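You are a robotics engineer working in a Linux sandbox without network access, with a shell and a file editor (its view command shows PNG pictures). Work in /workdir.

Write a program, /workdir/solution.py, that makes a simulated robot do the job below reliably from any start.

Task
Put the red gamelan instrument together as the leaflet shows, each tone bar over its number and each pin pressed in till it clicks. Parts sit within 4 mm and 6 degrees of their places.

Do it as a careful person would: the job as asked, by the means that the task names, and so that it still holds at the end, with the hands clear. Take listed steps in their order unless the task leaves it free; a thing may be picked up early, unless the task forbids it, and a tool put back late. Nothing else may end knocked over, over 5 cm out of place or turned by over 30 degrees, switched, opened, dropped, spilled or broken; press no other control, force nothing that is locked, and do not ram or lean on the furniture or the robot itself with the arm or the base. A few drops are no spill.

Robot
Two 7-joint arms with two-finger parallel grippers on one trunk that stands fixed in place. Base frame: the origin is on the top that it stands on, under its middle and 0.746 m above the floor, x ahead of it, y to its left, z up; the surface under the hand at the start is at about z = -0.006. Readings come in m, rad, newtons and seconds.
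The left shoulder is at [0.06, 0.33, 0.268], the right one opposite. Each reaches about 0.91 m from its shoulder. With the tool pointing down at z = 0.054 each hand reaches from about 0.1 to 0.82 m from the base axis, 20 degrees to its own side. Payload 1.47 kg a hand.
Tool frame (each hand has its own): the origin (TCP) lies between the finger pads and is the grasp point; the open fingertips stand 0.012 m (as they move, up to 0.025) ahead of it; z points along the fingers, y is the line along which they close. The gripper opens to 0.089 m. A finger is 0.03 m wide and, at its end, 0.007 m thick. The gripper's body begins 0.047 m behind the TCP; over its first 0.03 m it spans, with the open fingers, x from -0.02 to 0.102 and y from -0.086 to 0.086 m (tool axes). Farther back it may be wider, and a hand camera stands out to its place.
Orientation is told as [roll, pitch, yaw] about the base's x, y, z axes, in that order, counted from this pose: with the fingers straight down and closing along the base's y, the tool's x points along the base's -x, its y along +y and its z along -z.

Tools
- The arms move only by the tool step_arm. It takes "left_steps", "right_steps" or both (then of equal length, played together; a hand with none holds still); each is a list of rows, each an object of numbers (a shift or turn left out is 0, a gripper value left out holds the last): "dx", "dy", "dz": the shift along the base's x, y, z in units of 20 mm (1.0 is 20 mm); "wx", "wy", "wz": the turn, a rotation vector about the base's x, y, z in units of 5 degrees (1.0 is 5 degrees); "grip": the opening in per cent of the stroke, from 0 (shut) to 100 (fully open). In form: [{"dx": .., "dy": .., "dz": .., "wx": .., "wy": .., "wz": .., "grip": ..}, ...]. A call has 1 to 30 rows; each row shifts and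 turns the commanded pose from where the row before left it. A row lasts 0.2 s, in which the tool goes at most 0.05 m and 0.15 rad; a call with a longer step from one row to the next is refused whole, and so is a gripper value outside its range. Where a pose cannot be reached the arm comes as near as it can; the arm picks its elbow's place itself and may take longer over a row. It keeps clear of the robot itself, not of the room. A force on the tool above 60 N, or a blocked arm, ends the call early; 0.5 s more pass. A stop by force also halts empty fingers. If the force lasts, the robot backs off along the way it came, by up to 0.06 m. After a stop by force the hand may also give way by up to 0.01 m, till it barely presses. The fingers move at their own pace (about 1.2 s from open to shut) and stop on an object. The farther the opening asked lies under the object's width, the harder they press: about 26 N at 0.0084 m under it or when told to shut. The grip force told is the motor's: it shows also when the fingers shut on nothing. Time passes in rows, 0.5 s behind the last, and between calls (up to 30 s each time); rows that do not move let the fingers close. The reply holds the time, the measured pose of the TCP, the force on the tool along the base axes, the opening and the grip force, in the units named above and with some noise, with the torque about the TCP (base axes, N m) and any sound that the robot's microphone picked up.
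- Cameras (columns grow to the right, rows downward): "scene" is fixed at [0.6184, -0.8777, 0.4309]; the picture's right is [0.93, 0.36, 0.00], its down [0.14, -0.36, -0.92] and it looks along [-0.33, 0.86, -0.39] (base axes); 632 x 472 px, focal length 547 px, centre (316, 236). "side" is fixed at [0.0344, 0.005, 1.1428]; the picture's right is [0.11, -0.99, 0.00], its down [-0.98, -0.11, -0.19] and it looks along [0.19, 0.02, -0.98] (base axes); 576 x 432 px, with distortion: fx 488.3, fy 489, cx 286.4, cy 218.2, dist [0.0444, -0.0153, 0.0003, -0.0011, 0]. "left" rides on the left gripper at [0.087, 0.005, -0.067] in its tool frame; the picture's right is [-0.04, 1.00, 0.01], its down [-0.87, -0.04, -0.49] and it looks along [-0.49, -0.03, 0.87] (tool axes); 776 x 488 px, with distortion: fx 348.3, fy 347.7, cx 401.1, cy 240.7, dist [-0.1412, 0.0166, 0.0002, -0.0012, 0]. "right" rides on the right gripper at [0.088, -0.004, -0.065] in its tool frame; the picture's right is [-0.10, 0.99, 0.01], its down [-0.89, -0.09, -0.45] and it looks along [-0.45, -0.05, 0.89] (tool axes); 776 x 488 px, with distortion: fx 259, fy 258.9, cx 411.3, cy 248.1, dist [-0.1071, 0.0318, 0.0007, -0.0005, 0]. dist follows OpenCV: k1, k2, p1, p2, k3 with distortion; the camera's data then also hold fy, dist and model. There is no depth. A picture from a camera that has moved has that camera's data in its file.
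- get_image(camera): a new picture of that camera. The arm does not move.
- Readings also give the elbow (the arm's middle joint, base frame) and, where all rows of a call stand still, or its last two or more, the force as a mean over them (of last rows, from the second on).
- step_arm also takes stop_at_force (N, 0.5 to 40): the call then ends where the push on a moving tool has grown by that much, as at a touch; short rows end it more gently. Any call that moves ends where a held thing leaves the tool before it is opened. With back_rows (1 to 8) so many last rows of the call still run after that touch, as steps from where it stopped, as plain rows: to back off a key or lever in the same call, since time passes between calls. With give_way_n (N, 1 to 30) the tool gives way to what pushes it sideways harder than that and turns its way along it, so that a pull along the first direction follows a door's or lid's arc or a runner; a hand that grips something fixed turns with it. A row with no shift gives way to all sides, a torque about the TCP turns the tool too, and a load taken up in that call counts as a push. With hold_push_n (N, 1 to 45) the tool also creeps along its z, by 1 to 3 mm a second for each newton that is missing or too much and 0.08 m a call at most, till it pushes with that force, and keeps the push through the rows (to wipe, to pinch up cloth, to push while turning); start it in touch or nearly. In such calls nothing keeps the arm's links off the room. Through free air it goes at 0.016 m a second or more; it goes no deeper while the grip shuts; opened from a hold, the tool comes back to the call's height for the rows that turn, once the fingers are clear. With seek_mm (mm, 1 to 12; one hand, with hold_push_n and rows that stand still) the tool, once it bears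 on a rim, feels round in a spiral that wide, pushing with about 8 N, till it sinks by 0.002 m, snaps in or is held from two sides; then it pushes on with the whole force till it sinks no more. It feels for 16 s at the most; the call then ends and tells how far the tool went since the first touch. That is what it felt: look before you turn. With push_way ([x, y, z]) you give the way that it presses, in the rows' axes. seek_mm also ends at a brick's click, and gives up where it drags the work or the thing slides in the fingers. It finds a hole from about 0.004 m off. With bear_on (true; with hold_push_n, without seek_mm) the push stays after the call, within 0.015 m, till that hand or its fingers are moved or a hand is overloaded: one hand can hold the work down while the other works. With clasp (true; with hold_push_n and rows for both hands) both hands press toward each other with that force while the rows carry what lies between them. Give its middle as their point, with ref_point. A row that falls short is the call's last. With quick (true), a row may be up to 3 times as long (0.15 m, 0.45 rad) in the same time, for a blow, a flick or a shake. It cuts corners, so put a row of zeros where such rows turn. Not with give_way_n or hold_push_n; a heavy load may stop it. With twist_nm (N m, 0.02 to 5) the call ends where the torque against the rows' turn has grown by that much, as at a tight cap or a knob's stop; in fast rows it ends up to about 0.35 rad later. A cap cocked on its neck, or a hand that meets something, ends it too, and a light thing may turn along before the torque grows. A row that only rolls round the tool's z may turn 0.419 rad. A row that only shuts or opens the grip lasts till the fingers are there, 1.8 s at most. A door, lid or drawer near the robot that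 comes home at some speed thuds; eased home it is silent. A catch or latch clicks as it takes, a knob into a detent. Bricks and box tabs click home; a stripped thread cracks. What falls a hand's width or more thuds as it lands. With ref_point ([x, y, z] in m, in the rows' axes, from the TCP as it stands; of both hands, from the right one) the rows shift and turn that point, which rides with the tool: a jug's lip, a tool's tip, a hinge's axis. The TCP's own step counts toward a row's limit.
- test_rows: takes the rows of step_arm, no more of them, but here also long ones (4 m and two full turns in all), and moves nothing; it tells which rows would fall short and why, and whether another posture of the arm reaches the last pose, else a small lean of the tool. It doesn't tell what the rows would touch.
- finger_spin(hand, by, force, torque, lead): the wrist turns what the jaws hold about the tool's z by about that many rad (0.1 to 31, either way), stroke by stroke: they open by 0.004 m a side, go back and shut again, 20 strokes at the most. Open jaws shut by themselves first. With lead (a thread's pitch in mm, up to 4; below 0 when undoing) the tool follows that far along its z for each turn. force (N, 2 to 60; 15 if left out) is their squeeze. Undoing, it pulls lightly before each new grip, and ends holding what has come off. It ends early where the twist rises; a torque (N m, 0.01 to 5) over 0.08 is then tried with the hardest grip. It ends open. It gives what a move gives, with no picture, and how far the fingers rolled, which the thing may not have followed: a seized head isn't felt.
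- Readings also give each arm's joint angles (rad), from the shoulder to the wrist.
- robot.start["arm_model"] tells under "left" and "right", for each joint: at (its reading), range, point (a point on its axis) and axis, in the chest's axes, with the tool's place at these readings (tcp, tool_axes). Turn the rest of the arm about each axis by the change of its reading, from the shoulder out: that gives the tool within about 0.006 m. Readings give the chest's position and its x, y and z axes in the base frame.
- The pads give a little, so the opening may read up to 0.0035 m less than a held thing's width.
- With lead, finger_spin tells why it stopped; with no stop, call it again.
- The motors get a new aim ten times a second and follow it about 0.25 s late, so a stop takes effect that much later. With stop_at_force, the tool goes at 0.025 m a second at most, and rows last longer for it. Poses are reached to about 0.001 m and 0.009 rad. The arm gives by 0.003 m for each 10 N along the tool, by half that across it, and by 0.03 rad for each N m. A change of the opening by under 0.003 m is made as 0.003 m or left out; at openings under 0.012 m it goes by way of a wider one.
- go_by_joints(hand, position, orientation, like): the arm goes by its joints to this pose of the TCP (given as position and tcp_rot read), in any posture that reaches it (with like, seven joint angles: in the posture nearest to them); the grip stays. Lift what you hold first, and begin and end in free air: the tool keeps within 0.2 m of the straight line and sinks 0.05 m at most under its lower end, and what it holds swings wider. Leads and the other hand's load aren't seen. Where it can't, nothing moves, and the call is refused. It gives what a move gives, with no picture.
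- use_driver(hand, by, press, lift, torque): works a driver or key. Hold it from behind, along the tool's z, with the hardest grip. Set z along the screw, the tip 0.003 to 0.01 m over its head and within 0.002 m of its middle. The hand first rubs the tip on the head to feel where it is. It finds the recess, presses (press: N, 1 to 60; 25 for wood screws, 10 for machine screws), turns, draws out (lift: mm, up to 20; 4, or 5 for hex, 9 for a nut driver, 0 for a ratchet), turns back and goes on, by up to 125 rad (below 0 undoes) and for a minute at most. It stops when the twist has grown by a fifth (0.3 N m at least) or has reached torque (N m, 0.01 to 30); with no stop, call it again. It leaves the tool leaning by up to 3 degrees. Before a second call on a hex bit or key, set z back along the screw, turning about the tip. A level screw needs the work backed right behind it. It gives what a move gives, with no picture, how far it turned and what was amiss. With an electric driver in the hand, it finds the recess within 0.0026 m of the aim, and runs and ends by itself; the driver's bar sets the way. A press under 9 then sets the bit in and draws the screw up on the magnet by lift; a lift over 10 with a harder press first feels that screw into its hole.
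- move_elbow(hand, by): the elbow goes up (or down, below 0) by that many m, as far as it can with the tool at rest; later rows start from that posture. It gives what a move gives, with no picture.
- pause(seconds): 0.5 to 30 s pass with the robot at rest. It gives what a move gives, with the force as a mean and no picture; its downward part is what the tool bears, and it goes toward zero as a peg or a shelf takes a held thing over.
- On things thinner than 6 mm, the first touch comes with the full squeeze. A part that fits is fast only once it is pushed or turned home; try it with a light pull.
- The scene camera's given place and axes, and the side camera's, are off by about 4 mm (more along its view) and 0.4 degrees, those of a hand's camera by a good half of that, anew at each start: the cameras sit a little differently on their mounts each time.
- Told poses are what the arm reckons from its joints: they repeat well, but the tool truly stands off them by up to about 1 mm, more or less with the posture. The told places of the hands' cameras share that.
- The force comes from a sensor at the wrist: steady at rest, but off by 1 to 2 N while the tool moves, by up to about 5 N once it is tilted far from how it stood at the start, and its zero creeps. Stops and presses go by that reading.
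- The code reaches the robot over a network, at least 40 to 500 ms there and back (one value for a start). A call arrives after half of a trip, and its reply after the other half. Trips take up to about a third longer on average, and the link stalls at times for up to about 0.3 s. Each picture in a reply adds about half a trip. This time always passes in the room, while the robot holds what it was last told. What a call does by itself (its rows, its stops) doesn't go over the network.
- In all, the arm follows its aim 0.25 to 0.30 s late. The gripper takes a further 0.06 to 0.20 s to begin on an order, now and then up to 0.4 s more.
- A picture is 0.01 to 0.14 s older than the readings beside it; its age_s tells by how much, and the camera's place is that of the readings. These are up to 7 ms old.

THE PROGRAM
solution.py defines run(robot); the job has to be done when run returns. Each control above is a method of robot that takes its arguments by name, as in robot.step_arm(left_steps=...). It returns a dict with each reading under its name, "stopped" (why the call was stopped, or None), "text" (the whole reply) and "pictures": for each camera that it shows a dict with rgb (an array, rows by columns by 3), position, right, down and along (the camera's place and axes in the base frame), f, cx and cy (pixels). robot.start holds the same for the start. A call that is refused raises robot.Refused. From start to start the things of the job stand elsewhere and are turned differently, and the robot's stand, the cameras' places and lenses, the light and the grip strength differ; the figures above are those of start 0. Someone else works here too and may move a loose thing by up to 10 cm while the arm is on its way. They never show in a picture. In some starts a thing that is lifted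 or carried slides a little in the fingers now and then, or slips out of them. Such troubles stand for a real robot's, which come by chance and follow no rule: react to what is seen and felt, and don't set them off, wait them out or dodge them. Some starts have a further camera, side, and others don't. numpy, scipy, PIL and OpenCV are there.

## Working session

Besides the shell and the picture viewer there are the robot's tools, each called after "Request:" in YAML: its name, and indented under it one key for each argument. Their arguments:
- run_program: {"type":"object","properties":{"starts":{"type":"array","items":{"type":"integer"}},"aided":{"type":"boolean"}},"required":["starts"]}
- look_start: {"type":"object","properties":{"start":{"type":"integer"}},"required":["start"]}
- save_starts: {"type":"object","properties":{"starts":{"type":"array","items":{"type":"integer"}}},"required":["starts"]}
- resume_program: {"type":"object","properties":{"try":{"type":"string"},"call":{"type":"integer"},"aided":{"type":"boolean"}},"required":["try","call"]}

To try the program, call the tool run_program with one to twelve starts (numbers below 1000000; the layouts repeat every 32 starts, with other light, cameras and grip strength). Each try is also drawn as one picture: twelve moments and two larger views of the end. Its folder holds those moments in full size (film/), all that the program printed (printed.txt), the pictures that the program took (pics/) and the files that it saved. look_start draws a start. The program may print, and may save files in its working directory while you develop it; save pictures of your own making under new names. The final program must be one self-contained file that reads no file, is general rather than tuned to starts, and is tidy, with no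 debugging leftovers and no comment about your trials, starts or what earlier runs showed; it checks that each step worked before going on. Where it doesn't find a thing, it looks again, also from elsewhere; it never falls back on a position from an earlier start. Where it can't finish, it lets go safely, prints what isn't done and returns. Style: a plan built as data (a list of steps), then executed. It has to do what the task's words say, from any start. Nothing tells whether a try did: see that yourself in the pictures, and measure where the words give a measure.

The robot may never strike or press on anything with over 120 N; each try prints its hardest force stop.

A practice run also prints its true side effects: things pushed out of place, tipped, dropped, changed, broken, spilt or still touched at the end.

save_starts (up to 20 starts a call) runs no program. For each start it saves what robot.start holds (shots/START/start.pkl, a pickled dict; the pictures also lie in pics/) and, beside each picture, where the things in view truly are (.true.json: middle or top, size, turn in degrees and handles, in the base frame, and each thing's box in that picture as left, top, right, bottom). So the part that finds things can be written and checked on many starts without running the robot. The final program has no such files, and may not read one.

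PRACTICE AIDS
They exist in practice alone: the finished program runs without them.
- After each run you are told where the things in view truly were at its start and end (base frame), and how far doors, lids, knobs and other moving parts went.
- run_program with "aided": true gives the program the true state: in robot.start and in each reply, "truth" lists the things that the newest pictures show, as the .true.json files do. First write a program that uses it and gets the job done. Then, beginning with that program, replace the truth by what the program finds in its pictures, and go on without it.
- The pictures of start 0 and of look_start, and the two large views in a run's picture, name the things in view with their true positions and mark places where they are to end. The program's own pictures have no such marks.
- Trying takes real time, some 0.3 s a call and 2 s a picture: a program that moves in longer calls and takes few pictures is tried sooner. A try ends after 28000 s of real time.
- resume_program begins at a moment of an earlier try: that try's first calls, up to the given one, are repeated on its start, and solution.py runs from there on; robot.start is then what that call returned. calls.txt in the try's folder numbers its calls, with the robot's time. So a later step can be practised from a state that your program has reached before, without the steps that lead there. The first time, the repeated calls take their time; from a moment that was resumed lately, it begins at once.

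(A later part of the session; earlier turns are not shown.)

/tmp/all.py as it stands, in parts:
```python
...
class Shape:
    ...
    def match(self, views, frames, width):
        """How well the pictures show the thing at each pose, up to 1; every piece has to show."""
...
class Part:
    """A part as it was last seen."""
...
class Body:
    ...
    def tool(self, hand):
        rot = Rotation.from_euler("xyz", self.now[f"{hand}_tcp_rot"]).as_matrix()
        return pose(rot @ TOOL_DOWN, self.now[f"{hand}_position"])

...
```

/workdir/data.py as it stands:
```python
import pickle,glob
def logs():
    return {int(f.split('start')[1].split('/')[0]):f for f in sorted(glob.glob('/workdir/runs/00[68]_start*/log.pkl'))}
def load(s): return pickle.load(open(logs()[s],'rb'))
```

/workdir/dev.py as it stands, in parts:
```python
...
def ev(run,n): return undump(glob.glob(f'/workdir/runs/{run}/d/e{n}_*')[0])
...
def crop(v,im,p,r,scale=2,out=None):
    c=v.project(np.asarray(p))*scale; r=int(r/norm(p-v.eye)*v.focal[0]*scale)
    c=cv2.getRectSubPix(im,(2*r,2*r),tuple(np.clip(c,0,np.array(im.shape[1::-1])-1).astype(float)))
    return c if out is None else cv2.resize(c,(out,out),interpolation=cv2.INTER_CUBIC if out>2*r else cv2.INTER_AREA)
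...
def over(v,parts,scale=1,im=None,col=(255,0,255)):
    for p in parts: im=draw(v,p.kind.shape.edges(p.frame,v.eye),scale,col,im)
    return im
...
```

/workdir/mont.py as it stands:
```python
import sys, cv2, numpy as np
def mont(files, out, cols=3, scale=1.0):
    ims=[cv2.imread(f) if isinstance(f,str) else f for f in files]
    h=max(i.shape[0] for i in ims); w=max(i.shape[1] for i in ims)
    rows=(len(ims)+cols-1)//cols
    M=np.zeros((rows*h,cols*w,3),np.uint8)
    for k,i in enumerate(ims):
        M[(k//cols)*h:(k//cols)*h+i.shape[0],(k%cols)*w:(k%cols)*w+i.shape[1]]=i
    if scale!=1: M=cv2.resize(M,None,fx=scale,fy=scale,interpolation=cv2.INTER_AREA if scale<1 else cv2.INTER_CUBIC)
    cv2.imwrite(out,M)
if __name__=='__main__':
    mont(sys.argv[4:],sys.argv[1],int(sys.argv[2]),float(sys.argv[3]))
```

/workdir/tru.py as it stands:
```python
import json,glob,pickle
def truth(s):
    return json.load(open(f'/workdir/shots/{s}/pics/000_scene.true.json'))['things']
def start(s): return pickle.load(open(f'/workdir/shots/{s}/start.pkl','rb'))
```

```bash
cd /workdir && cat build.py tap.py dev.py ed.py lg evl; ls exp runs
```

```text
"""python3 build.py [final] [key=value ...]   (dev options: until=sim s, resume=checkpoint, code=file)"""
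import glob,sys,os
src=''.join(open(f).read() for f in sorted(glob.glob('/workdir/src/*.py')))
if 'final' not in sys.argv:
    opt=dict(a.split('=',1) for a in sys.argv[1:])
    if 'until' in opt: opt['until']=float(opt['until'])
    if 'code' in opt: opt['code']=open(opt['code']).read()
    if 'resume' in opt: opt['resume']=os.path.abspath(opt['resume'])
    src+=f'\nOPT = {opt!r}\n'+open('/workdir/tap.py').read()
compile(src,'solution.py','exec'); open('/workdir/solution.py','w').write(src); print(len(src.splitlines()),'lines')

# ======================= development tap (never in the final file) =======================
import pickle, time, os, sys, io, traceback, types
np.set_printoptions(precision=1, suppress=True, linewidth=200)
G = globals(); D = types.SimpleNamespace(n=0, t=0, log=None, job=None, plan=None, ev=0, truth=None, t0=time.time())
def say(*a):
    if D.log: print(f"[{D.n} {D.t:.0f}s]", *a, file=D.log, flush=True)
    else: print(*a)
class Pk(pickle.Pickler):
    def persistent_id(self, o):
        if isinstance(o, View): return ('view', o.path, o.frame.tolist(), getattr(o, 'gains', None), o.depth.astype(np.float16).tobytes())
        if isinstance(o, Kind): return ('kind', o.name, float(o.scale))
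        if isinstance(o, Tap): return ('robot',)
        if isinstance(o, Step): return ('step', o.task, float(o.kind.scale))
        if isinstance(o, (Way, Goal, Step)): return ('tuple', type(o).__name__, tuple(o))
        if isinstance(o, type) and G.get(o.__name__) is o and o.__name__ in OWN: return ('class', o.__name__)
OWN = 'Part Room Body Stock Planner Job Arm Solid Clutter'.split()
KINDS, VIEWS = {}, {}
def plan_of(scale):
    if scale not in KINDS: KINDS[scale] = _build_plan(scale)
    return KINDS[scale]
_build_plan = build_plan
def build_plan(scale): return plan_of(float(scale))
class Un(pickle.Unpickler):
    def persistent_load(self, p):
        if p[0] == 'view':
            if p[1] not in VIEWS:
                cam, pic = pickle.load(open(p[1], 'rb')); pic['rgb'] = cv2.imdecode(pic['rgb'], 1)
                v = View.__new__(View); _view_init(v, cam, pic, [], MAST[:1]); v.path = p[1]; v.raw = pic['rgb']
                v.correct(inv(v.frame) @ np.array(p[2]), np.ones(3) if p[3] is None else p[3])
                v.depth = np.frombuffer(p[4], np.float16).astype(float).reshape(v.depth.shape); VIEWS[p[1]] = v
            return VIEWS[p[1]]
        if p[0] == 'kind': return next(s.kind for s in plan_of(p[2]) if s.kind.name == p[1])
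        if p[0] == 'step': return next(s for s in plan_of(p[2]) if s.task == p[1])
        if p[0] == 'tuple': return G[p[1]](*p[2]) if len(p[2]) == len(G[p[1]]._fields) else p[2]
        return G[p[1]] if p[0] == 'class' else None
def dump(o, f):
    import gzip
    with gzip.open(f, 'wb', 1) as h: Pk(h).dump(o)
def undump(f):
    import gzip
    return Un(gzip.open(f, 'rb')).load()
_view_init, _correct = View.__init__, View.correct
def view_init(self, camera, picture, solids, balls):
    _view_init(self, camera, picture, solids, balls)
    if D.log:
        self.path = f'{D.dir}/v{D.n}.pkl'; pickle.dump((camera, dict(picture, rgb=cv2.imencode('.png', picture['rgb'], [cv2.IMWRITE_PNG_COMPRESSION, 1])[1])), open(f'd/v{D.n}.pkl', 'wb'))
def correct(self, fix, gains): self.gains = np.array(gains).tolist(); _correct(self, fix, gains)
View.__init__, View.correct = view_init, correct
class Halt(BaseException): pass
class Tap:
    def __init__(s, robot): s.robot, s.start, s.Refused = robot, robot.start, robot.Refused
    def __getattr__(s, name):
        def f(**k):
            D.n += 1
            try: r = getattr(s.robot, name)(**k)
            except s.Refused as e: say('REFUSED', name, k, e); raise
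            if r.get('truth'): D.truth = r['truth']
            if name == 'get_image':
                for h, load in (D.job.body.loads.items() if hasattr(D.job, 'stock') and r.get('truth') else []):
                    if load and h == k['camera']:
                        T = D.job.body.tool(h); mid = {'pin': (0, -17, 0), 'scroll': (-11, 25, 0)}.get(load.kind.name, (0, 0, 0)); c = carry(T @ load.frame, np.array(mid) * MM * load.kind.scale)
                        t = min(r['truth'], key=lambda t: norm(t['centre'] - c))
                        if norm(t['centre'] - c) < 0.05: say('   . HELD', load.kind.name, (t['centre'] - c) @ T[:3, :3] * 1e3, 'tilt', t.get('tilt'))
                return r
            D.t = r['time']; h = k.get('hand') or ('left' if 'left_steps' in k else 'right')
            extra = {a: b for a, b in r.items() if not a.startswith(('left', 'right', 'chest', 'head')) and a not in ('time', 'text', 'pictures', 'truth') and b}
            rows = k.get(h + '_steps', [])
            d = np.sum([[w.get(a, 0) * 20 for a in ('dx', 'dy', 'dz')] for w in rows], 0) if rows else ''
            say('   .', h[0], name[:2], d, *[f'{a[:9]}={b}' for a, b in k.items() if np.isscalar(b) and a != 'hand'], 'p', np.array(r[h + '_position']) * 1e3, 'F', np.array(r[h + '_contact_force']),
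                f"w {r[h + '_gripper_width'] * 1e3:.1f}", *['TOUCH' if 'as much as was asked' in str(b) else f'{a}: {b}' for a, b in extra.items() if not a.startswith('stopped ')])
            if extra: print(D.n, r['text'], file=open('texts.txt', 'a'))
            if D.t > OPT.get('until', 1e9): raise Halt
            return r
        return f
def tw(f): return np.r_[f[:3, 3] * 1e3, np.degrees(Rotation.from_matrix(f[:3, :3]).as_rotvec())]
def show(o):
    if isinstance(o, Part): return f'<{o.kind.name} {o.centre * 1e3} {o.score:.2f}>'
    if isinstance(o, Way): return f'Way({o.cost:.1f} {o.hand} ' + (f"use {o.grasp['use']} c {o.grasp['cost']:.1f} w {o.grasp['width'] * 1e3:.0f} o {o.opening * 1e3:.0f})" if o.hand else ')')
    if isinstance(o, Goal): return f'Goal({o.cost:.1f} lean {np.degrees(lean(o.tool)):.0f})'
    if isinstance(o, Step): return o.task
    if isinstance(o, Kind): return o.name
    if isinstance(o, (list, tuple)): return ' '.join(filter(None, map(show, o)))
    if isinstance(o, (str, bool, np.bool_)): return str(o)
    if isinstance(o, float): return f'{o:.4g}'
    return ''
def watch(cls, name, save=False, before=None, after=None):
    if not hasattr(cls, name): return
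    inner = getattr(cls, name)
    def f(self, *a, **k):
        tag = ''
        if save and D.log: D.ev += 1; tag = f'e{D.ev}'; dump(dict(job=D.job, args=a, n=D.n, truth=D.truth), f'd/{tag}_{name}.gz')
        pre = before(self, *a) if before else None; t = time.process_time(); A = show(a)
        if name in ('carry_out', 'pick_up', 'hand_over', 'insert', 'press', 'set_down'): say('>>', name, tag, A)
        try: r = inner(self, *a, **k)
        except Setback as e: say('!!', name, tag, e); raise
        if name not in ('carry_out', 'pick_up', 'hand_over', 'insert', 'press', 'set_down'):
            say(name, tag, A, '->', after(self, pre, r, *a) if after else show(r), f'({time.process_time() - t:.1f}s)')
        return r
    setattr(cls, name, f)
def install():
    for n in ('carry_out', 'pick_up', 'hand_over', 'insert', 'set_down'): watch(Job, n, True)
    watch(Job, 'press'); watch(Stock, 'take_stock', True); watch(Planner, 'choose', True); watch(Stock, 'sits', True); watch(Stock, 'seen_near', False, None, lambda s, p, r, k, f, v: None if r is None else tw(inv(f) @ r))
    watch(Job, 'measure_load', True, lambda s, h, *a: s.body.loads[h].frame, lambda s, p, r, h, *a: f'{tw(pose(at=-0.018 * EZ) @ s.body.loads[h].frame @ inv(p) @ pose(at=0.018 * EZ))}')
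    watch(Room, 'follow_trough', False, lambda s, *a: s.trough, lambda s, p, r, *a: tw(inv(p) @ s.trough))
_run, _job_init = run, Job.__init__
def job_init(self, robot): D.job = self; _job_init(self, robot)
Job.__init__ = job_init
def run(robot):
    os.makedirs('d', exist_ok=True); D.log = open('log.txt', 'w'); D.dir = '/workdir/runs/' + os.path.basename(os.getcwd()) + '/d'; install(); tap = Tap(robot)
    say(os.getcwd())
    try:
        if OPT.get('resume'):
            c = undump(OPT['resume']); job = D.job = c['job']; job.body.robot = tap; D.n = c['n']
            job.body.call('pause', seconds=0.5)
            if OPT.get('code'): exec(OPT["code"], dict(G, job=job, c=c, plan=build_plan(job.room.scale), robot=tap))
            else: job.attempts[c['args'][0].task] -= 1; job.execute(build_plan(job.room.scale))
        else: _run(tap)
    except Halt: print('halted')
    except Exception: traceback.print_exc(file=D.log); D.log.flush(); print(traceback.format_exc()[-600:]); dump(dict(job=D.job, n=D.n), 'd/crash.gz')
    import resource
    print(f'real {time.time() - D.t0:.0f} cpu {time.process_time():.0f} sim {D.t:.0f} calls {D.n} MB {resource.getrusage(0).ru_maxrss // 1000}')
import glob,pickle,sys,time
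from data import *
from mont import mont
_src=''.join(open(f).read() for f in sorted(glob.glob('/workdir/src/*.py')))+'\nOPT = {}\n'+open('/workdir/tap.py').read()
open('/tmp/all.py','w').write(_src); exec(compile(_src,'/tmp/all.py','exec'))
def ev(run,n): return undump(glob.glob(f'/workdir/runs/{run}/d/e{n}_*')[0])
def evs(run,name): return sorted(glob.glob(f'/workdir/runs/{run}/d/e*_{name}.gz'),key=lambda f:(f.split('/')[3],int(f.split('/e')[-1].split('_')[0])))
np.set_printoptions(precision=3,suppress=True,linewidth=170)
def tool_of(st,h): return pose(Rotation.from_euler('xyz',st[h+'_tcp_rot']).as_matrix()@TOOL_DOWN,st[h+'_position'])
def views_of(s):
    L=load(s); st0=pickle.load(open(f'/workdir/shots/{s}/start.pkl','rb')); arms={h:Arm(h,st0) for h in HANDS}; out=[]
    for p in L:
        st=p['state']; h=p['cam']; o=OTHER[h]
        balls=np.concatenate([MAST]+[a.column for a in arms.values()]+[arms[k].link_balls(np.array([st[k+'_joint angles']]))[0] for k in HANDS]+[place_balls(tool_of(st,o),hand_balls(0.089))])
        v=View(h,p,[Solid(carry(tool_of(st,h),b)) for b in hand_boxes(st[h+'_gripper_width'],0.003)],balls); v.tag=p['tag']; v.raw=p['rgb']; v.state=st; out.append(v)
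    import tru
    return out,tru.truth(s)
def draw(v,segs,scale=2,col=(255,255,255),im=None):
    if im is None: im=cv2.resize(np.ascontiguousarray(v.rgb[...,::-1].astype(np.uint8)),None,fx=scale,fy=scale,interpolation=cv2.INTER_CUBIC)
    P=((v.project(segs)+0.5)*scale-0.5)*16
    for (a,b),ok in zip(P.astype(int),v.sees(segs.mean(1))):
        if ok and a.min()>0 and b.min()>0: cv2.line(im,tuple(a),tuple(((a+b)//2)),col,1,cv2.LINE_AA,4)
    return im
def crop(v,im,p,r,scale=2,out=None):
    c=v.project(np.asarray(p))*scale; r=int(r/norm(p-v.eye)*v.focal[0]*scale)
    c=cv2.getRectSubPix(im,(2*r,2*r),tuple(np.clip(c,0,np.array(im.shape[1::-1])-1).astype(float)))
    return c if out is None else cv2.resize(c,(out,out),interpolation=cv2.INTER_CUBIC if out>2*r else cv2.INTER_AREA)
def quick_cal(V,t):
    sc=t['size'][0]/0.49; yaw=np.radians(t['yaw'])
    F=pose(turn(EZ,yaw),[*t['centre'][:2],t['foot_top_z'][0]+0.0555*sc])@pose(at=[0,0.025*sc,0])
    def model(p,v):
        k=5+6*HANDS.index(v.camera)
        return carry(v.frame@inv(nudge(p[k:k+6]))@inv(v.frame)@F@pose(turn(EZ,p[3])*(sc+p[4]),p[:3]),TROUGH.segments)
    m=[2*MM,2*MM,3*MM,.005,.005,.005]
    p,q=fit_edges(V,model,TROUGH.paint.tint,[.01,.01,.01,.03,.002]+m+m,[8,6,4,3,2,2])
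    for v in V: k=5+6*HANDS.index(v.camera); v.frame=v.frame@nudge(p[k:k+6])
    return F@pose(turn(EZ,p[3]),p[:3]),sc+p[4]
def plane(v,F,sc,xr,yr,res,step=None):
    xs=np.arange(xr[0],xr[1],res); ys=np.arange(yr[1],yr[0],-res)
    X=carry(F,np.stack([*np.meshgrid(xs,ys),np.zeros((len(ys),len(xs)))],-1)*MM*sc); uv=v.project(X).astype(np.float32)
    im=cv2.remap(np.ascontiguousarray(v.raw[...,::-1]),uv[...,0],uv[...,1],cv2.INTER_CUBIC)
    if step:
        for x in np.arange(np.ceil(xr[0]/step)*step,xr[1],step):
            c=int(round((x-xr[0])/res)); im[::5,min(c,im.shape[1]-1)]=255; cv2.putText(im,f'{x:.0f}',(c,10),0,0.35,(0,255,255),1)
        for y in np.arange(np.ceil(yr[0]/step)*step,yr[1],step):
            r=int(round((yr[1]-y)/res)); im[min(r,im.shape[0]-1),::5]=255; cv2.putText(im,f'{y:.0f}',(0,r),0,0.35,(0,255,255),1)
    return im
import os
def prepared(s):
    f=f'/tmp/prep{s}.pkl'
    if os.path.exists(f):
        D,tr,F,sc=pickle.load(open(f,'rb')); V=[]
        for d in D:
            v=View.__new__(View); v.__dict__.update(d); v.rgb=cv2.GaussianBlur(v.raw.astype(np.float32),(0,0),0.6); v.log=np.log(v.rgb+12); V.append(v)
        return V,tr,F,sc
    import tru
    V,tr=views_of(s); room=Room(); O=[v for v in V if v.tag=='over']; room.find_trough(O); room.find_furniture(O,[Arm(h,tru.start(s)) for h in HANDS])
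    for v in V: v.block(room.screens)
    room.calibrate(V); F,sc=room.trough,room.scale
    pickle.dump(([{k:x for k,x in v.__dict__.items() if k not in('rgb','log')} for v in V],tr,F,sc),open(f,'wb')); return V,tr,F,sc
def pic(run,n):
    return cv2.imdecode(pickle.load(open(f'/workdir/runs/{run}/d/v{n}.pkl','rb'))[1]['rgb'],1)[...,::-1].copy()
def over(v,parts,scale=1,im=None,col=(255,0,255)):
    for p in parts: im=draw(v,p.kind.shape.edges(p.frame,v.eye),scale,col,im)
    return im
def raw_view(run,n,job):
    cam,p=pickle.load(open(f'/workdir/runs/{run}/d/v{n}.pkl','rb')); p['rgb']=cv2.imdecode(p['rgb'],1); v=View(cam,p,[],MAST[:1]); v.raw=p['rgb']
    if cam in job.room.camera_fixes: v.correct(*job.room.camera_fixes[cam])
    return v
def sub(p,a,b,n=1):
    p='/workdir/'+p if p.endswith('.py') else __import__('glob').glob(f'/workdir/src/*{p}.py')[0]; s=open(p).read()
    assert s.count(a)>=1,('missing',a); assert n==0 or s.count(a)==n,('count',s.count(a),a); open(p,'w').write(s.replace(a,b))
def span(p,a,b,new):
    p=__import__('glob').glob(f'/workdir/src/*{p}.py')[0]; s=open(p).read(); i=s.index(a); j=s.index(b,i+1) if b else len(s); open(p,'w').write(s[:i]+new+s[j:])
#!/bin/bash
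# lg run from to : log lines by call number
awk -v a=$2 -v b=$3 '{n=substr($1,2)+0; if(n>=a&&n<=b) print}' runs/$1/log.txt | sed "s/{'stopped': .stopped in row \([0-9]*\) ([a-z]* hand): the force on the tool changed.*tool got./STOP\1/; s/   \. / /; s/\[ */[/g; s/  */ /g; s/stop_at_f/sf/" | cut -c1-${4:-170}
#!/bin/bash
# evl run from to [width]: events only
awk -v a=$2 -v b=$3 '{n=substr($1,2)+0; if(n>=a&&n<=b) print}' runs/$1/log.txt | grep -v '   \. [lr] ' | grep -v 'follow_trough  ->\|>> pick_up' | sed "s/\[ */[/g; s/  */ /g; s/tone bar/b/g; s/\([0-9]\{2,\}\)\.[0-9]*\([] ]\)/\1\2/g; s/ ([0-9.]*s)//" | cut -c1-${4:-150}
exp:
c1.py
e2.py
e3.py
e4.py
e5.py
lib.py
ml.py
ml2.py
mock.py
pk.py
plan_all.py
pp.py
t1.py
t2.py
t3.py
t4.py
t5.py
t6.py
t7.py
t8.py
t9.py
ts.py
x.py

runs:
003_start0
004_start19
005_start10
006_start15
006_start19
006_start26
006_start9
007_start7
008_start0
008_start10
008_start12
008_start14
008_start17
008_start18
008_start2
008_start22
008_start28
008_start29
008_start31
008_start7
009_start0
009_start12
009_start2
009_start28
010_start2
011_start12
011_start2
011_start9
012_start9
013_start0
013_start12
013_start2
013_start9
015_start0
015_start12
015_start15
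015_start30
```

```bash
cd /workdir && grep -n "60 N\|stopped:" runs/015_start15/log.txt | grep -v TOUCH | cut -c1-260 | head -20; echo; grep -n "60 N\|stopped:" runs/015_start0/log.txt | grep -v TOUCH | cut -c1-260 | head; cat exp/plan_all.py; cat exp/pk.py exp/pp.py
```

```text
471:[428 902s]    . r st [-0.3 -1.3 -3. ] p [269.6 118.8 102.5] F [ 0.2 -0.7  1.3] w 0.0 stopped: stopped in row 3 (right hand): the force on the tool passed its limit at 60 N (the readings are from after the stop); the commanded pose is now the measured one h
472:[429 903s]    . r st [ 0.1  0.5 -3. ] p [269.9 119.8 102.5] F [-0.6 -2.2  6. ] w 0.0 stops so far: 1, the hardest at 60 N
473:[430 904s]    . r st [-0.4 -0.8 -3. ] p [270.  120.4 102.4] F [-0.5 -2.  10.2] w 0.0 stops so far: 1, the hardest at 60 N
474:[431 906s]    . r st [ 0.4  0.3 18. ] p [269.6 118.7 114.3] F [ 0.6 -0.4  0.2] w 0.0 stops so far: 1, the hardest at 60 N
475:[432 907s]    . r st [ 0.   0.  61.2] p [269.6 119.3 175.5] F [ 0.3  0.  -0.2] w 0.0 stops so far: 1, the hardest at 60 N
477:[433 910s]    . r go  p [ 431.3 -295.6  474.9] F [0.6 0.  0.4] w 0.0 stops so far: 1, the hardest at 60 N
478:[434 912s]    . r go  p [ 215.1 -485.6  559.5] F [0. 0. 0.] w 0.0 stops so far: 1, the hardest at 60 N
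479:[435 915s]    . l go  p [476.8 251.  202. ] F [ 0.  -0.6  0. ] w 14.1 stops so far: 1, the hardest at 60 N
480:[437 917s]    . l st [ 22.2 -70.6 -19.1] p [499.  180.6 183.3] F [-0.2 -0.3 -0.2] w 14.1 stops so far: 1, the hardest at 60 N
481:[439 920s]    . l st [-14.5 -70.3 -18.3] p [484.5 110.7 165. ] F [ 0.  -0.7  0.2] w 14.1 stops so far: 1, the hardest at 60 N
485:[441 925s]    . l st [ 0.   0.  10.5] p [484.6 110.9 174.3] F [ 0.1 -0.5 -0.2] w 14.1 stops so far: 1, the hardest at 60 N
486:[442 927s]    . l go  p [521.  223.9 175. ] F [-0.2 -0.5  0. ] w 14.1 stops so far: 1, the hardest at 60 N
487:[443 928s]    . l st [0 0 0] p [521.1 223.9 175.1] F [-0.2 -0.5  0. ] w 16.7 stops so far: 1, the hardest at 60 N
488:[444 934s]    . l st [  -0.2   -0.1 -104. ] stop_at_f=6.0 p [521.3 224.1  70.1] F [-0.2 -0.5 -0.3] w 16.7 stops so far: 1, the hardest at 60 N
489:[446 937s]    . l st [ -0.4  -0.3 -49. ] stop_at_f=4.0 p [521.3 223.7  21.4] F [-0.3 -0.2 -0.1] w 16.7 stops so far: 1, the hardest at 60 N
490:[447 939s]    . l st [0 0 0] p [521.3 223.8  21.5] F [-0.2 -0.3 -0.3] w 4.4 stops so far: 1, the hardest at 60 N
491:[448 941s]    . l st [ 0.  0. 30.] stop_at_f=40 p [521.  223.7  51.1] F [-0.1 -1.  -0.2] w 4.4 stops so far: 1, the hardest at 60 N
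492:[449 943s]    . l st [  0.    0.  124.4] p [520.6 224.  176.3] F [ 0.  -0.3 -0.3] w 4.4 stops so far: 1, the hardest at 60 N
494:[450 946s]    . l go  p [541.5  -0.1 544.6] F [ 0.  -0.7 -0.2] w 4.4 stops so far: 1, the hardest at 60 N
498:[452 948s]    . l st [0 0 0] p [541.8   0.2 544.1] F [ 0.  -0.9 -0.1] w 4.4 stops so far: 1, the hardest at 60 N

# plans picks on all layouts from the true poses
from dev import *
import tru
exec(open('/workdir/exp/mock.py').read().split('for n in range(32)')[0])
tot={}
for n in ([int(a) for a in sys.argv[1:]] or range(32)):
    m=Mock(n); job=Job(m); room=job.room; T=tru.truth(n); t=T[0]; t0=time.time()
    room.scale=sc=t['size'][0]/.49; room.table_z=t['foot_top_z'][0]; room.trough=pose(turn(EZ,t['yaw']*DEGREE),[*t['centre'][:2],room.table_z+.0555*sc])@pose(at=.025*sc*EY)
    room.table=pose(at=room.trough[:3,3]+[.015,0,-.055]); room.space=Solid(carry(room.table, box((-1.1,.42), (-0.95,.73), (-1, 2)))); room.leaflet=Solid(carry(room.trough,np.concatenate([box((-.12,.12),(.26,.4),[-.06]),box((-.12,.12),[.41],[.21])])))
    plan=build_plan(sc); P=[]
    for i,t in enumerate(T[1:16]):
        st=plan[[0,1,2,3,4,5,6,14,15,16,7,13,10,9,11][i]]; R=turn(EZ,t['yaw']*DEGREE); mid=np.zeros(3)
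        if i in(7,8): R=R if t['tilt']>45 else R@UPRIGHT; mid=np.array([-11,25,0])*MM*sc
        if i==9: R=R@turn(EZ,-np.pi/2)
        P.append((Part(st.kind,pose(R,t['centre']-R@mid)),st))
    job.stock.loose=[p for p,_ in P]; s=''
    for p,st in P:
        w=job.planner.choose(p,room.place(st.seat),None)
        s+=' NONE' if not w.hand else f" {w.hand[0]}{'FPS'[w.grasp['use']]}{w.cost:.0f}"+('/%d'%np.degrees(lean(p.frame@w.grasp['tool'])+.001) if lean(p.frame@w.grasp['tool'])>.05 else '')
        if not w.hand and os.environ.get('WHY'):
            b=job.body; g=p.kind.grasps; g=g[lean(p.frame@g['tool'])<0.8]; tools=p.frame@g['tool']; c=job.planner.crowding(tools,eased(g['width']),p); tools=tools[c<NEVER]
            print(' ',n,show(p),len(g),len(tools))
            for h in HANDS:
                if not len(tools): break
                o=[]; alls=True
                for T_ in (b.hover(backed(tools,STANDOFF)),backed(tools,STANDOFF),tools):
                    q,ok=b.arms[h].solve(T_); gp=b.gap(h,q,len(o)>0); o.append(f'{ok.sum()} {(ok&(gp>.004)).sum()} {1e3*np.max(gp[ok],initial=-1):.0f}'); alls=alls&ok&(gp>.004)
                print('    ',h,o,alls.sum())
        if isinstance(p.kind,Bar): job.stock.loose.remove(p); room.fitted[st.task]=st
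    print(n,s,f'({time.time()-t0:.0f}s)',flush=True)
# pk.py run:e ... : pick_up events: close view with planned fingers, pre-grasp picture, next picture
from dev import *
ims=[]
for a in sys.argv[1:]:
    r,e=a.split(':') if ':' in a else (r,a); c=ev(r,e); job=c['job']; part,way,cl=c['args'][:3]; T=part.frame@way.grasp['tool']
    tr=[(np.array(t['centre'])*1e3,t['yaw']) for t in (c['truth'] or []) if norm(np.array(t['centre'])-part.centre)<0.02]
    print(a,show(part),'true',tr,'table',round(job.room.table_z*1e3,1),'sc',round(job.room.scale,3),'axis',part.frame[:3,1],'lean',np.degrees(lean(T)).round(),'tcp',T[:3,3]*1e3)
    P=carry(T,hand_points(np.array([way.opening]))[0]); P=P[P[:,2]<P[:,2].min()+0.008]
    for v in part.views[:3]:
        im=over(v,[part],4)
        for p in (v.project(P)+.5)*4: cv2.circle(im,tuple(p.astype(int)),1,(0,255,255),-1)
        im=crop(v,im,part.centre,max(0.05,1.3*part.kind.shape.radius),4,300); cv2.putText(im,a,(4,14),0,0.5,(0,255,255)); ims.append(im)
    while len(ims)%4!=3: ims.append(im*0)
    n=c['n']+1
    while not os.path.exists(f'/workdir/runs/{r}/d/v{n}.pkl'): n+=1
    v=raw_view(r,n,job); ims.append(crop(v,over(v,[part],4),part.centre,max(0.05,1.3*part.kind.shape.radius),4,300))
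mont(ims,'v/a.png',4)
# pp.py cols scale run:call ...  (nearest picture at or after the call)
from dev import *
ims=[]
for a in sys.argv[3:]:
    r,n=a.split(':') if ':' in a else (r,a); n=int(n)
    while not os.path.exists(f'/workdir/runs/{r}/d/v{n}.pkl'): n+=1
    im=pic(r,n); cv2.putText(im,f'{r}:{n}',(4,20),0,0.7,(0,255,255),2); ims.append(im)
mont(ims,'v/a.png',int(sys.argv[1]),float(sys.argv[2]))
```

```bash
cd /workdir && sed -i "s/if not a.startswith('stopped ')\]/if not a.startswith(('stopped ', 'stops so'))]/" tap.py && ./lg 015_start15 412 432 220 | sed 's/stops so far.*//'; grep -A1 "^428 " runs/015_start15/texts.txt | cut -c1-900 | head -5; echo; for r in 015_start0 015_start30 015_start15; do echo $r; awk '/>> press/{p=1} /carry_out/{p=0} p' runs/$r/log.txt | grep -v '>> press' | sed 's/stops so far.*//' | awk '{print}' | python3 -c "
import sys,re
out=[];last=0
for l in sys.stdin:
    m=re.match(r'\[(\d+) .* p \[(.*?)\] F \[(.*?)\]',l)
    if not m: continue
    n=int(m[1]); p=m[2].split(); F=m[3].split()
    if n>last+3: out.append('\n%d:'%n)
    last=n; out.append('%s/%d%s'%(p[2],float(F[2]),'*' if 'snap' in l else ''))
print(' '.join(out))
"; done
```

```text
[412 874s] HELD pin [0.1 -0.6 0. ] tilt 0
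[412 874s] follow_trough -> [0.2 0.2 0.4 0. 0. 0. ] (0.0s)
[412 874s] seen_near tone bar 4 -> [0. -0.2 0. -0. -0. 0. ] (0.1s)
[413 876s] r st [0.5 -0.1 -12.7] sf=4.0 p [271. 119.8 126.2] F [0.5 0. 0.2] w 14.4
[414 878s] r st [-1.2 -0.2 -12.9] sf=4.0 p [269.6 119.8 113.1] F [0.8 -0.3 0.1] w 14.4
[415 880s] r st [0.4 -0.2 -0.8] sf=4.0 p [269.4 120.1 113.3] F [0.5 -0.3 0.5] w 14.4
[416 882s] r st [0.6 -0.5 -25. ] sf=8 p [270.6 119.4 99.6] F [0.7 0.6 -3.6] w 14.4 TOUCH
[417 884s] r st [0 0 0] p [270.6 119.7 101.8] F [0.5 -0.2 0. ] w 24.3
[418 886s] r st [0.2 0. 35. ] sf=20 p [270.3 119.7 137. ] F [0.6 0. 0.2] w 24.3
[418 886s] >> press right press in the pin of tone bar 4
[419 888s] r st [0 0 0] p [270.3 119.6 136.9] F [0.5 -0.1 0.3] w 0.0
[420 889s] r st [-0.7 0. -10. ] sf=6.0 p [269.2 119.6 126.6] F [0.2 0. 0.3] w 0.0
[421 892s] r st [0.4 0. -31.7] sf=3 p [269.7 119.6 112.9] F [0.3 -0.5 0.6] w 0.0 TOUCH
[422 893s] r st [0. -0.1 -3. ] p [270.2 120.2 112.3] F [0.4 -0.6 3.7] w 0.0
[423 895s] r st [-0.4 -0.7 -3. ] p [269.5 119.3 109.6] F [0.7 -0.1 3.6] w 0.0
[424 896s] r st [0.3 0.2 -3. ] p [269.6 120. 108.8] F [0.2 -0.4 7. ] w 0.0
[425 897s] r st [0.1 -0.5 -3. ] p [270.9 120.4 107.9] F [-0.3 -1.2 11.4] w 0.0
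[426 899s] r st [-1.2 -1.1 -3. ] p [270. 120.5 107.4] F [0.3 -0.7 14.3] w 0.0
[427 900s] r st [-0.3 -1. -3. ] p [270. 120.9 106.8] F [0.3 -0.6 17.9] w 0.0
[428 902s] r st [-0.3 -1.3 -3. ] p [269.6 118.8 102.5] F [0.2 -0.7 1.3] w 0.0 stopped: stopped in row 3 (right hand): the force on the tool passed its limit at 60 N (the readings are from after the stop); the commanded p
[429 903s] r st [0.1 0.5 -3. ] p [269.9 119.8 102.5] F [-0.6 -2.2 6. ] w 0.0 
[430 904s] r st [-0.4 -0.8 -3. ] p [270. 120.4 102.4] F [-0.5 -2. 10.2] w 0.0 
[431 906s] r st [0.4 0.3 18. ] p [269.6 118.7 114.3] F [0.6 -0.4 0.2] w 0.0 
[432 907s] r st [0. 0. 61.2] p [269.6 119.3 175.5] F [0.3 0. -0.2] w 0.0 
[432 907s] >> carry_out e86 press in the pin of tone bar 5 False
428 time: 901.9
left_position: [0.2163, 0.4862, 0.5598]

015_start0

288: 137.3/0 133.3/0 115.2/1 115.1/6 114.2/11 113.8/15 112.7/19 109.1/17* 126.9/0 187.1/0 
333: 136.2/0 134./0 114.6/0 114.5/4 114.4/8 113.6/11 112.9/15 112.1/18 126.7/0 186.6/0 
380: 141./0 133.1/0 118.3/0 118.1/4 116.1/5 114.5/7 113.7/12 113.2/15 112.5/19 108.4/16* 130.3/0 187.2/0 
448: 143.8/0 133.3/0 117.7/0 117.3/4 115.4/6 114.4/9 113.6/12 113./16 112.1/19 130.1/0 187./0 
606: 137./0 133.4/0 114.5/0 114.4/5 114.1/10 113.3/13 112.7/17 109./16 126.5/0 187.7/0 
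716: 141.3/0 134.8/0 118.4/0 118.1/5 115.8/6 114.8/9 113.7/13 113.2/17 110.6/17 130.6/0 187.1/0
015_start30

368: 128.3/0 122.7/0 105.2/0 104.9/5 104.6/11 104./13 103./17 99.4/16* 117.3/0 171.1/0 
414: 127.9/0 124.1/0 105.4/0 105.2/4 105.1/10 104.3/13 103.5/16 100.7/17* 117.4/0 171.3/0 
463: 128.1/0 123.4/0 104.9/0 104.7/6 104.5/11 104.2/15 103.1/18 99.3/17* 116.8/0 172.4/0 
509: 127.2/0 123.9/0 104.8/0 104.9/5 104.8/11 103.8/13 101.7/15 117./0 171.6/0 
552: 133.7/0 122.7/0 109.1/0 108.9/4 107.7/5 105.5/7 104.6/10 104.2/13 103.4/15 102.5/19 98.9/17* 121.4/0 172./0 
625: 128.1/0 124./0 105.2/0 105./6 104.7/11 104./15 103.3/19 99.1/17* 117./0 171.6/0 
725: 129./0 123.1/0 105./0 104.9/3 104.6/7 104.3/10 103.9/12 103.1/16 102.5/18 99.1/17* 117.1/0 170.7/0
015_start15

246: 130.6/0 127.5/0 107.7/0 107.5/6 107.2/11 103./7* 102.2/14 119.7/0 175.3/0 
327: 137.6/0 127.4/0 113.2/0 112.1/3 109.3/4 108.5/7 107.6/12 107.1/16 106.2/20 102.2/18* 125.1/0 175.6/0 
372: 130.5/0 126.2/0 107.8/0 107.8/4 107.6/9 107./12 106.3/14 102.4/14* 119.3/0 175.8/0 
419: 136.9/0 126.6/0 112.9/0 112.3/3 109.6/3 108.8/7 107.9/11 107.4/14 106.8/17 102.5/1* 102.5/6 102.4/10 114.3/0 175.5/0 
506: 137.6/0 126.2/0 113.5/0 112.4/3 110./3 108.4/7 107.8/12 107.2/15 106.4/20 102.2/17* 125.3/0 175.7/0 
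586: 136.8/0 127.4/0 113.1/0 112.6/4 109.5/4 108.5/7 107.7/12 107.1/15 106.3/19 102.2/16* 124.9/0 175.8/0 
653: 131.1/0 127.1/0 107.8/0 107.7/5 107.7/11 107./14 102.8/11* 120.2/0 175.4/0
```

```bash
cd /workdir && ./evl 015_start15 660 900 170 | head -60; ./py exp/pk.py 015_start30:139 015_start15:136 015_start12:65
```

```text
[661 1384s] >> carry_out e124 fit the left scroll False
[667 1392s] take_stock e125 scroll 0.07 -> <scroll [610 -177 14] 0.78>
[667 1392s] choose e126 <scroll [610 -177 14] 0.78> -> Way(1.1 right use 1 c 0.0 w 17 o 29)
[675 1412s] >> hand_over e128 right
[683 1430s] >> insert e129 left fit the left scroll
[689 1443s] . HELD scroll [1.3 -0. 0.5] tilt 2
[689 1443s] !! measure_load e130 the scroll has turned in the fingers
[689 1443s] !! insert e129 the scroll has turned in the fingers
[689 1443s] !! carry_out e124 the scroll has turned in the fingers
[690 1445s] >> set_down e131 left
[697 1464s] >> carry_out e132 fit the left scroll True
[704 1474s] follow_trough -> [0.3 -0.5 -0.3 0. 0. -0. ]
[704 1474s] seen_near scroll -> None
[704 1474s] sits e133 fit the left scroll -> False
[711 1486s] take_stock e134 scroll 0.07 -> <scroll [193 -100 13] 0.57>
[711 1486s] choose e135 <scroll [193 -100 13] 0.57> -> Way(13 left use 2 c 0.8 w 39 o 51)
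[715 1498s] !! pick_up e136 the scroll is no longer where it was
[715 1498s] !! carry_out e132 the scroll is no longer where it was
[716 1500s] >> carry_out e137 fit the left scroll True
[722 1510s] follow_trough -> [-0.1 -0.1 -0.1 0. 0. -0. ]
[722 1510s] seen_near scroll -> None
[722 1510s] sits e138 fit the left scroll -> False
[728 1518s] take_stock e139 scroll 0.07 -> <scroll [193 -99 12] 0.60>
[728 1518s] choose e140 <scroll [193 -99 12] 0.60> -> Way(14 right use 2 c 0.7 w 39 o 51)
[736 1542s] >> set_down e142 right
[736 1542s] !! set_down e142 there is no free place on the table
[736 1542s] !! carry_out e137 there is no free place on the table
[737 1544s] >> set_down e143 right
[737 1544s] !! set_down e143 there is no free place on the table
[738 1546s] >> set_down e144 right
[738 1546s] !! set_down e144 there is no free place on the table
[739 1548s] >> set_down e145 right
[739 1548s] !! set_down e145 there is no free place on the table
[740 1551s] >> set_down e146 right
[740 1551s] !! set_down e146 there is no free place on the table
[741 1553s] >> set_down e147 right
[741 1553s] !! set_down e147 there is no free place on the table
[742 1555s] >> set_down e148 right
[742 1555s] !! set_down e148 there is no free place on the table
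[743 1557s] >> set_down e149 right
[743 1557s] !! set_down e149 there is no free place on the table
[744 1559s] >> set_down e150 right
[744 1559s] !! set_down e150 there is no free place on the table
[745 1562s] >> set_down e151 right
[745 1562s] !! set_down e151 there is no free place on the table
[746 1564s] >> set_down e152 right
[746 1564s] !! set_down e152 there is no free place on the table
[747 1566s] >> set_down e153 right
[747 1566s] !! set_down e153 there is no free place on the table
[748 1568s] >> set_down e154 right
[748 1568s] !! set_down e154 there is no free place on the table
[749 1570s] >> set_down e155 right
[749 1570s] !! set_down e155 there is no free place on the table
[750 1572s] >> set_down e156 right
[750 1572s] !! set_down e156 there is no free place on the table
[751 1574s] >> set_down e157 right
[751 1574s] !! set_down e157 there is no free place on the table
[752 1576s] >> set_down e158 right
[752 1576s] !! set_down e158 there is no free place on the table
[753 1578s] >> set_down e159 right
015_start30:139 <scroll [ 515.851 -312.784   44.039] 0.50> true [(array([ 517., -311.,   46.]), 66.0)] table -6.7 sc 0.956 axis [0.054 0.057 0.997] lean 4.0 tcp [ 518.565 -309.318   85.671]
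015_start15:136 <scroll [ 193.443 -100.345   13.941] 0.57> true [(array([195., -99.,  13.]), 2.0)] table -4.6 sc 0.971 axis [0.898 0.05  0.437] lean 7.0 tcp [203.622 -98.515  38.647]
015_start12:65 <pin [463.759  12.983   5.739] 0.92> true [(array([465.,  14.,   6.]), 162.0)] table -1.2 sc 0.931 axis [-0.306 -0.952 -0.   ] lean 0.0 tcp [459.847   0.799  25.218]
```

View /workdir/v/a.png

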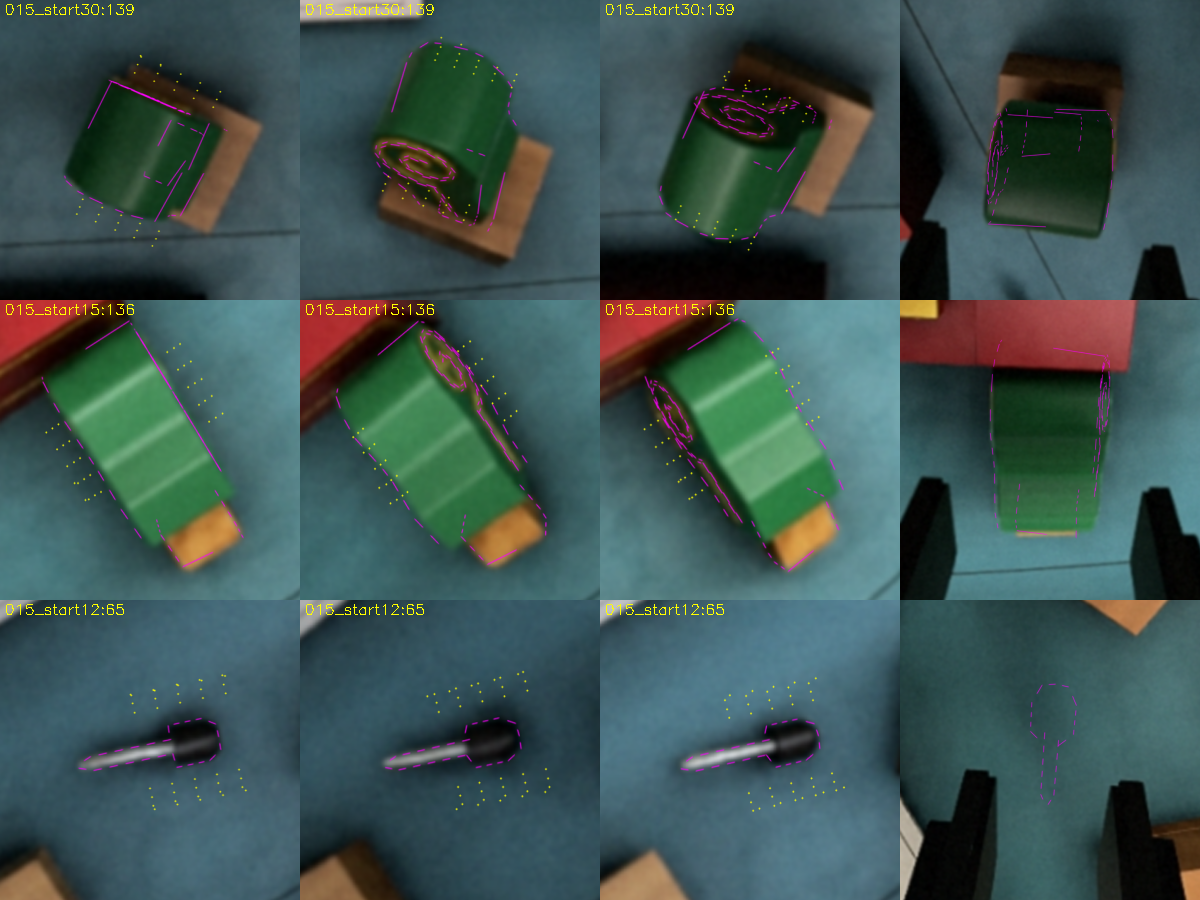

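```bash
cd /workdir && cat > /tmp/x.py <<'E'
from dev import *
import tru
print([ (n,[round(t['tilt']) for t in tru.truth(n)[8:10]]) for n in range(32)])
c=ev('015_start15',130); job=c['job']; h,v=c['args']; load=job.body.loads[h]; T=job.body.tool(h); p=Part(load.kind,T@load.frame)
im=over(v,[p],3); a=crop(v,im,p.centre,0.07,3,600); b=crop(v,cv2.resize(np.ascontiguousarray(v.raw[...,::-1]),None,fx=3,fy=3,interpolation=cv2.INTER_CUBIC),p.centre,0.07,3,600)
mont([a,b],'v/a.png',2)
E
./py /tmp/x.py
```

```text
[(0, [90, 0]), (1, [0, 90]), (2, [90, 90]), (3, [0, 90]), (4, [0, 90]), (5, [90, 90]), (6, [90, 90]), (7, [90, 90]), (8, [90, 90]), (9, [0, 90]), (10, [90, 0]), (11, [90, 90]), (12, [90, 90]), (13, [90, 0]), (14, [0, 90]), (15, [60, 90]), (16, [0, 90]), (17, [90, 90]), (18, [90, 90]), (19, [90, 0]), (20, [90, 0]), (21, [90, 90]), (22, [90, 90]), (23, [90, 0]), (24, [90, 90]), (25, [0, 90]), (26, [108, 90]), (27, [0, 90]), (28, [90, 90]), (29, [90, 0]), (30, [0, 0]), (31, [90, 90])]
```

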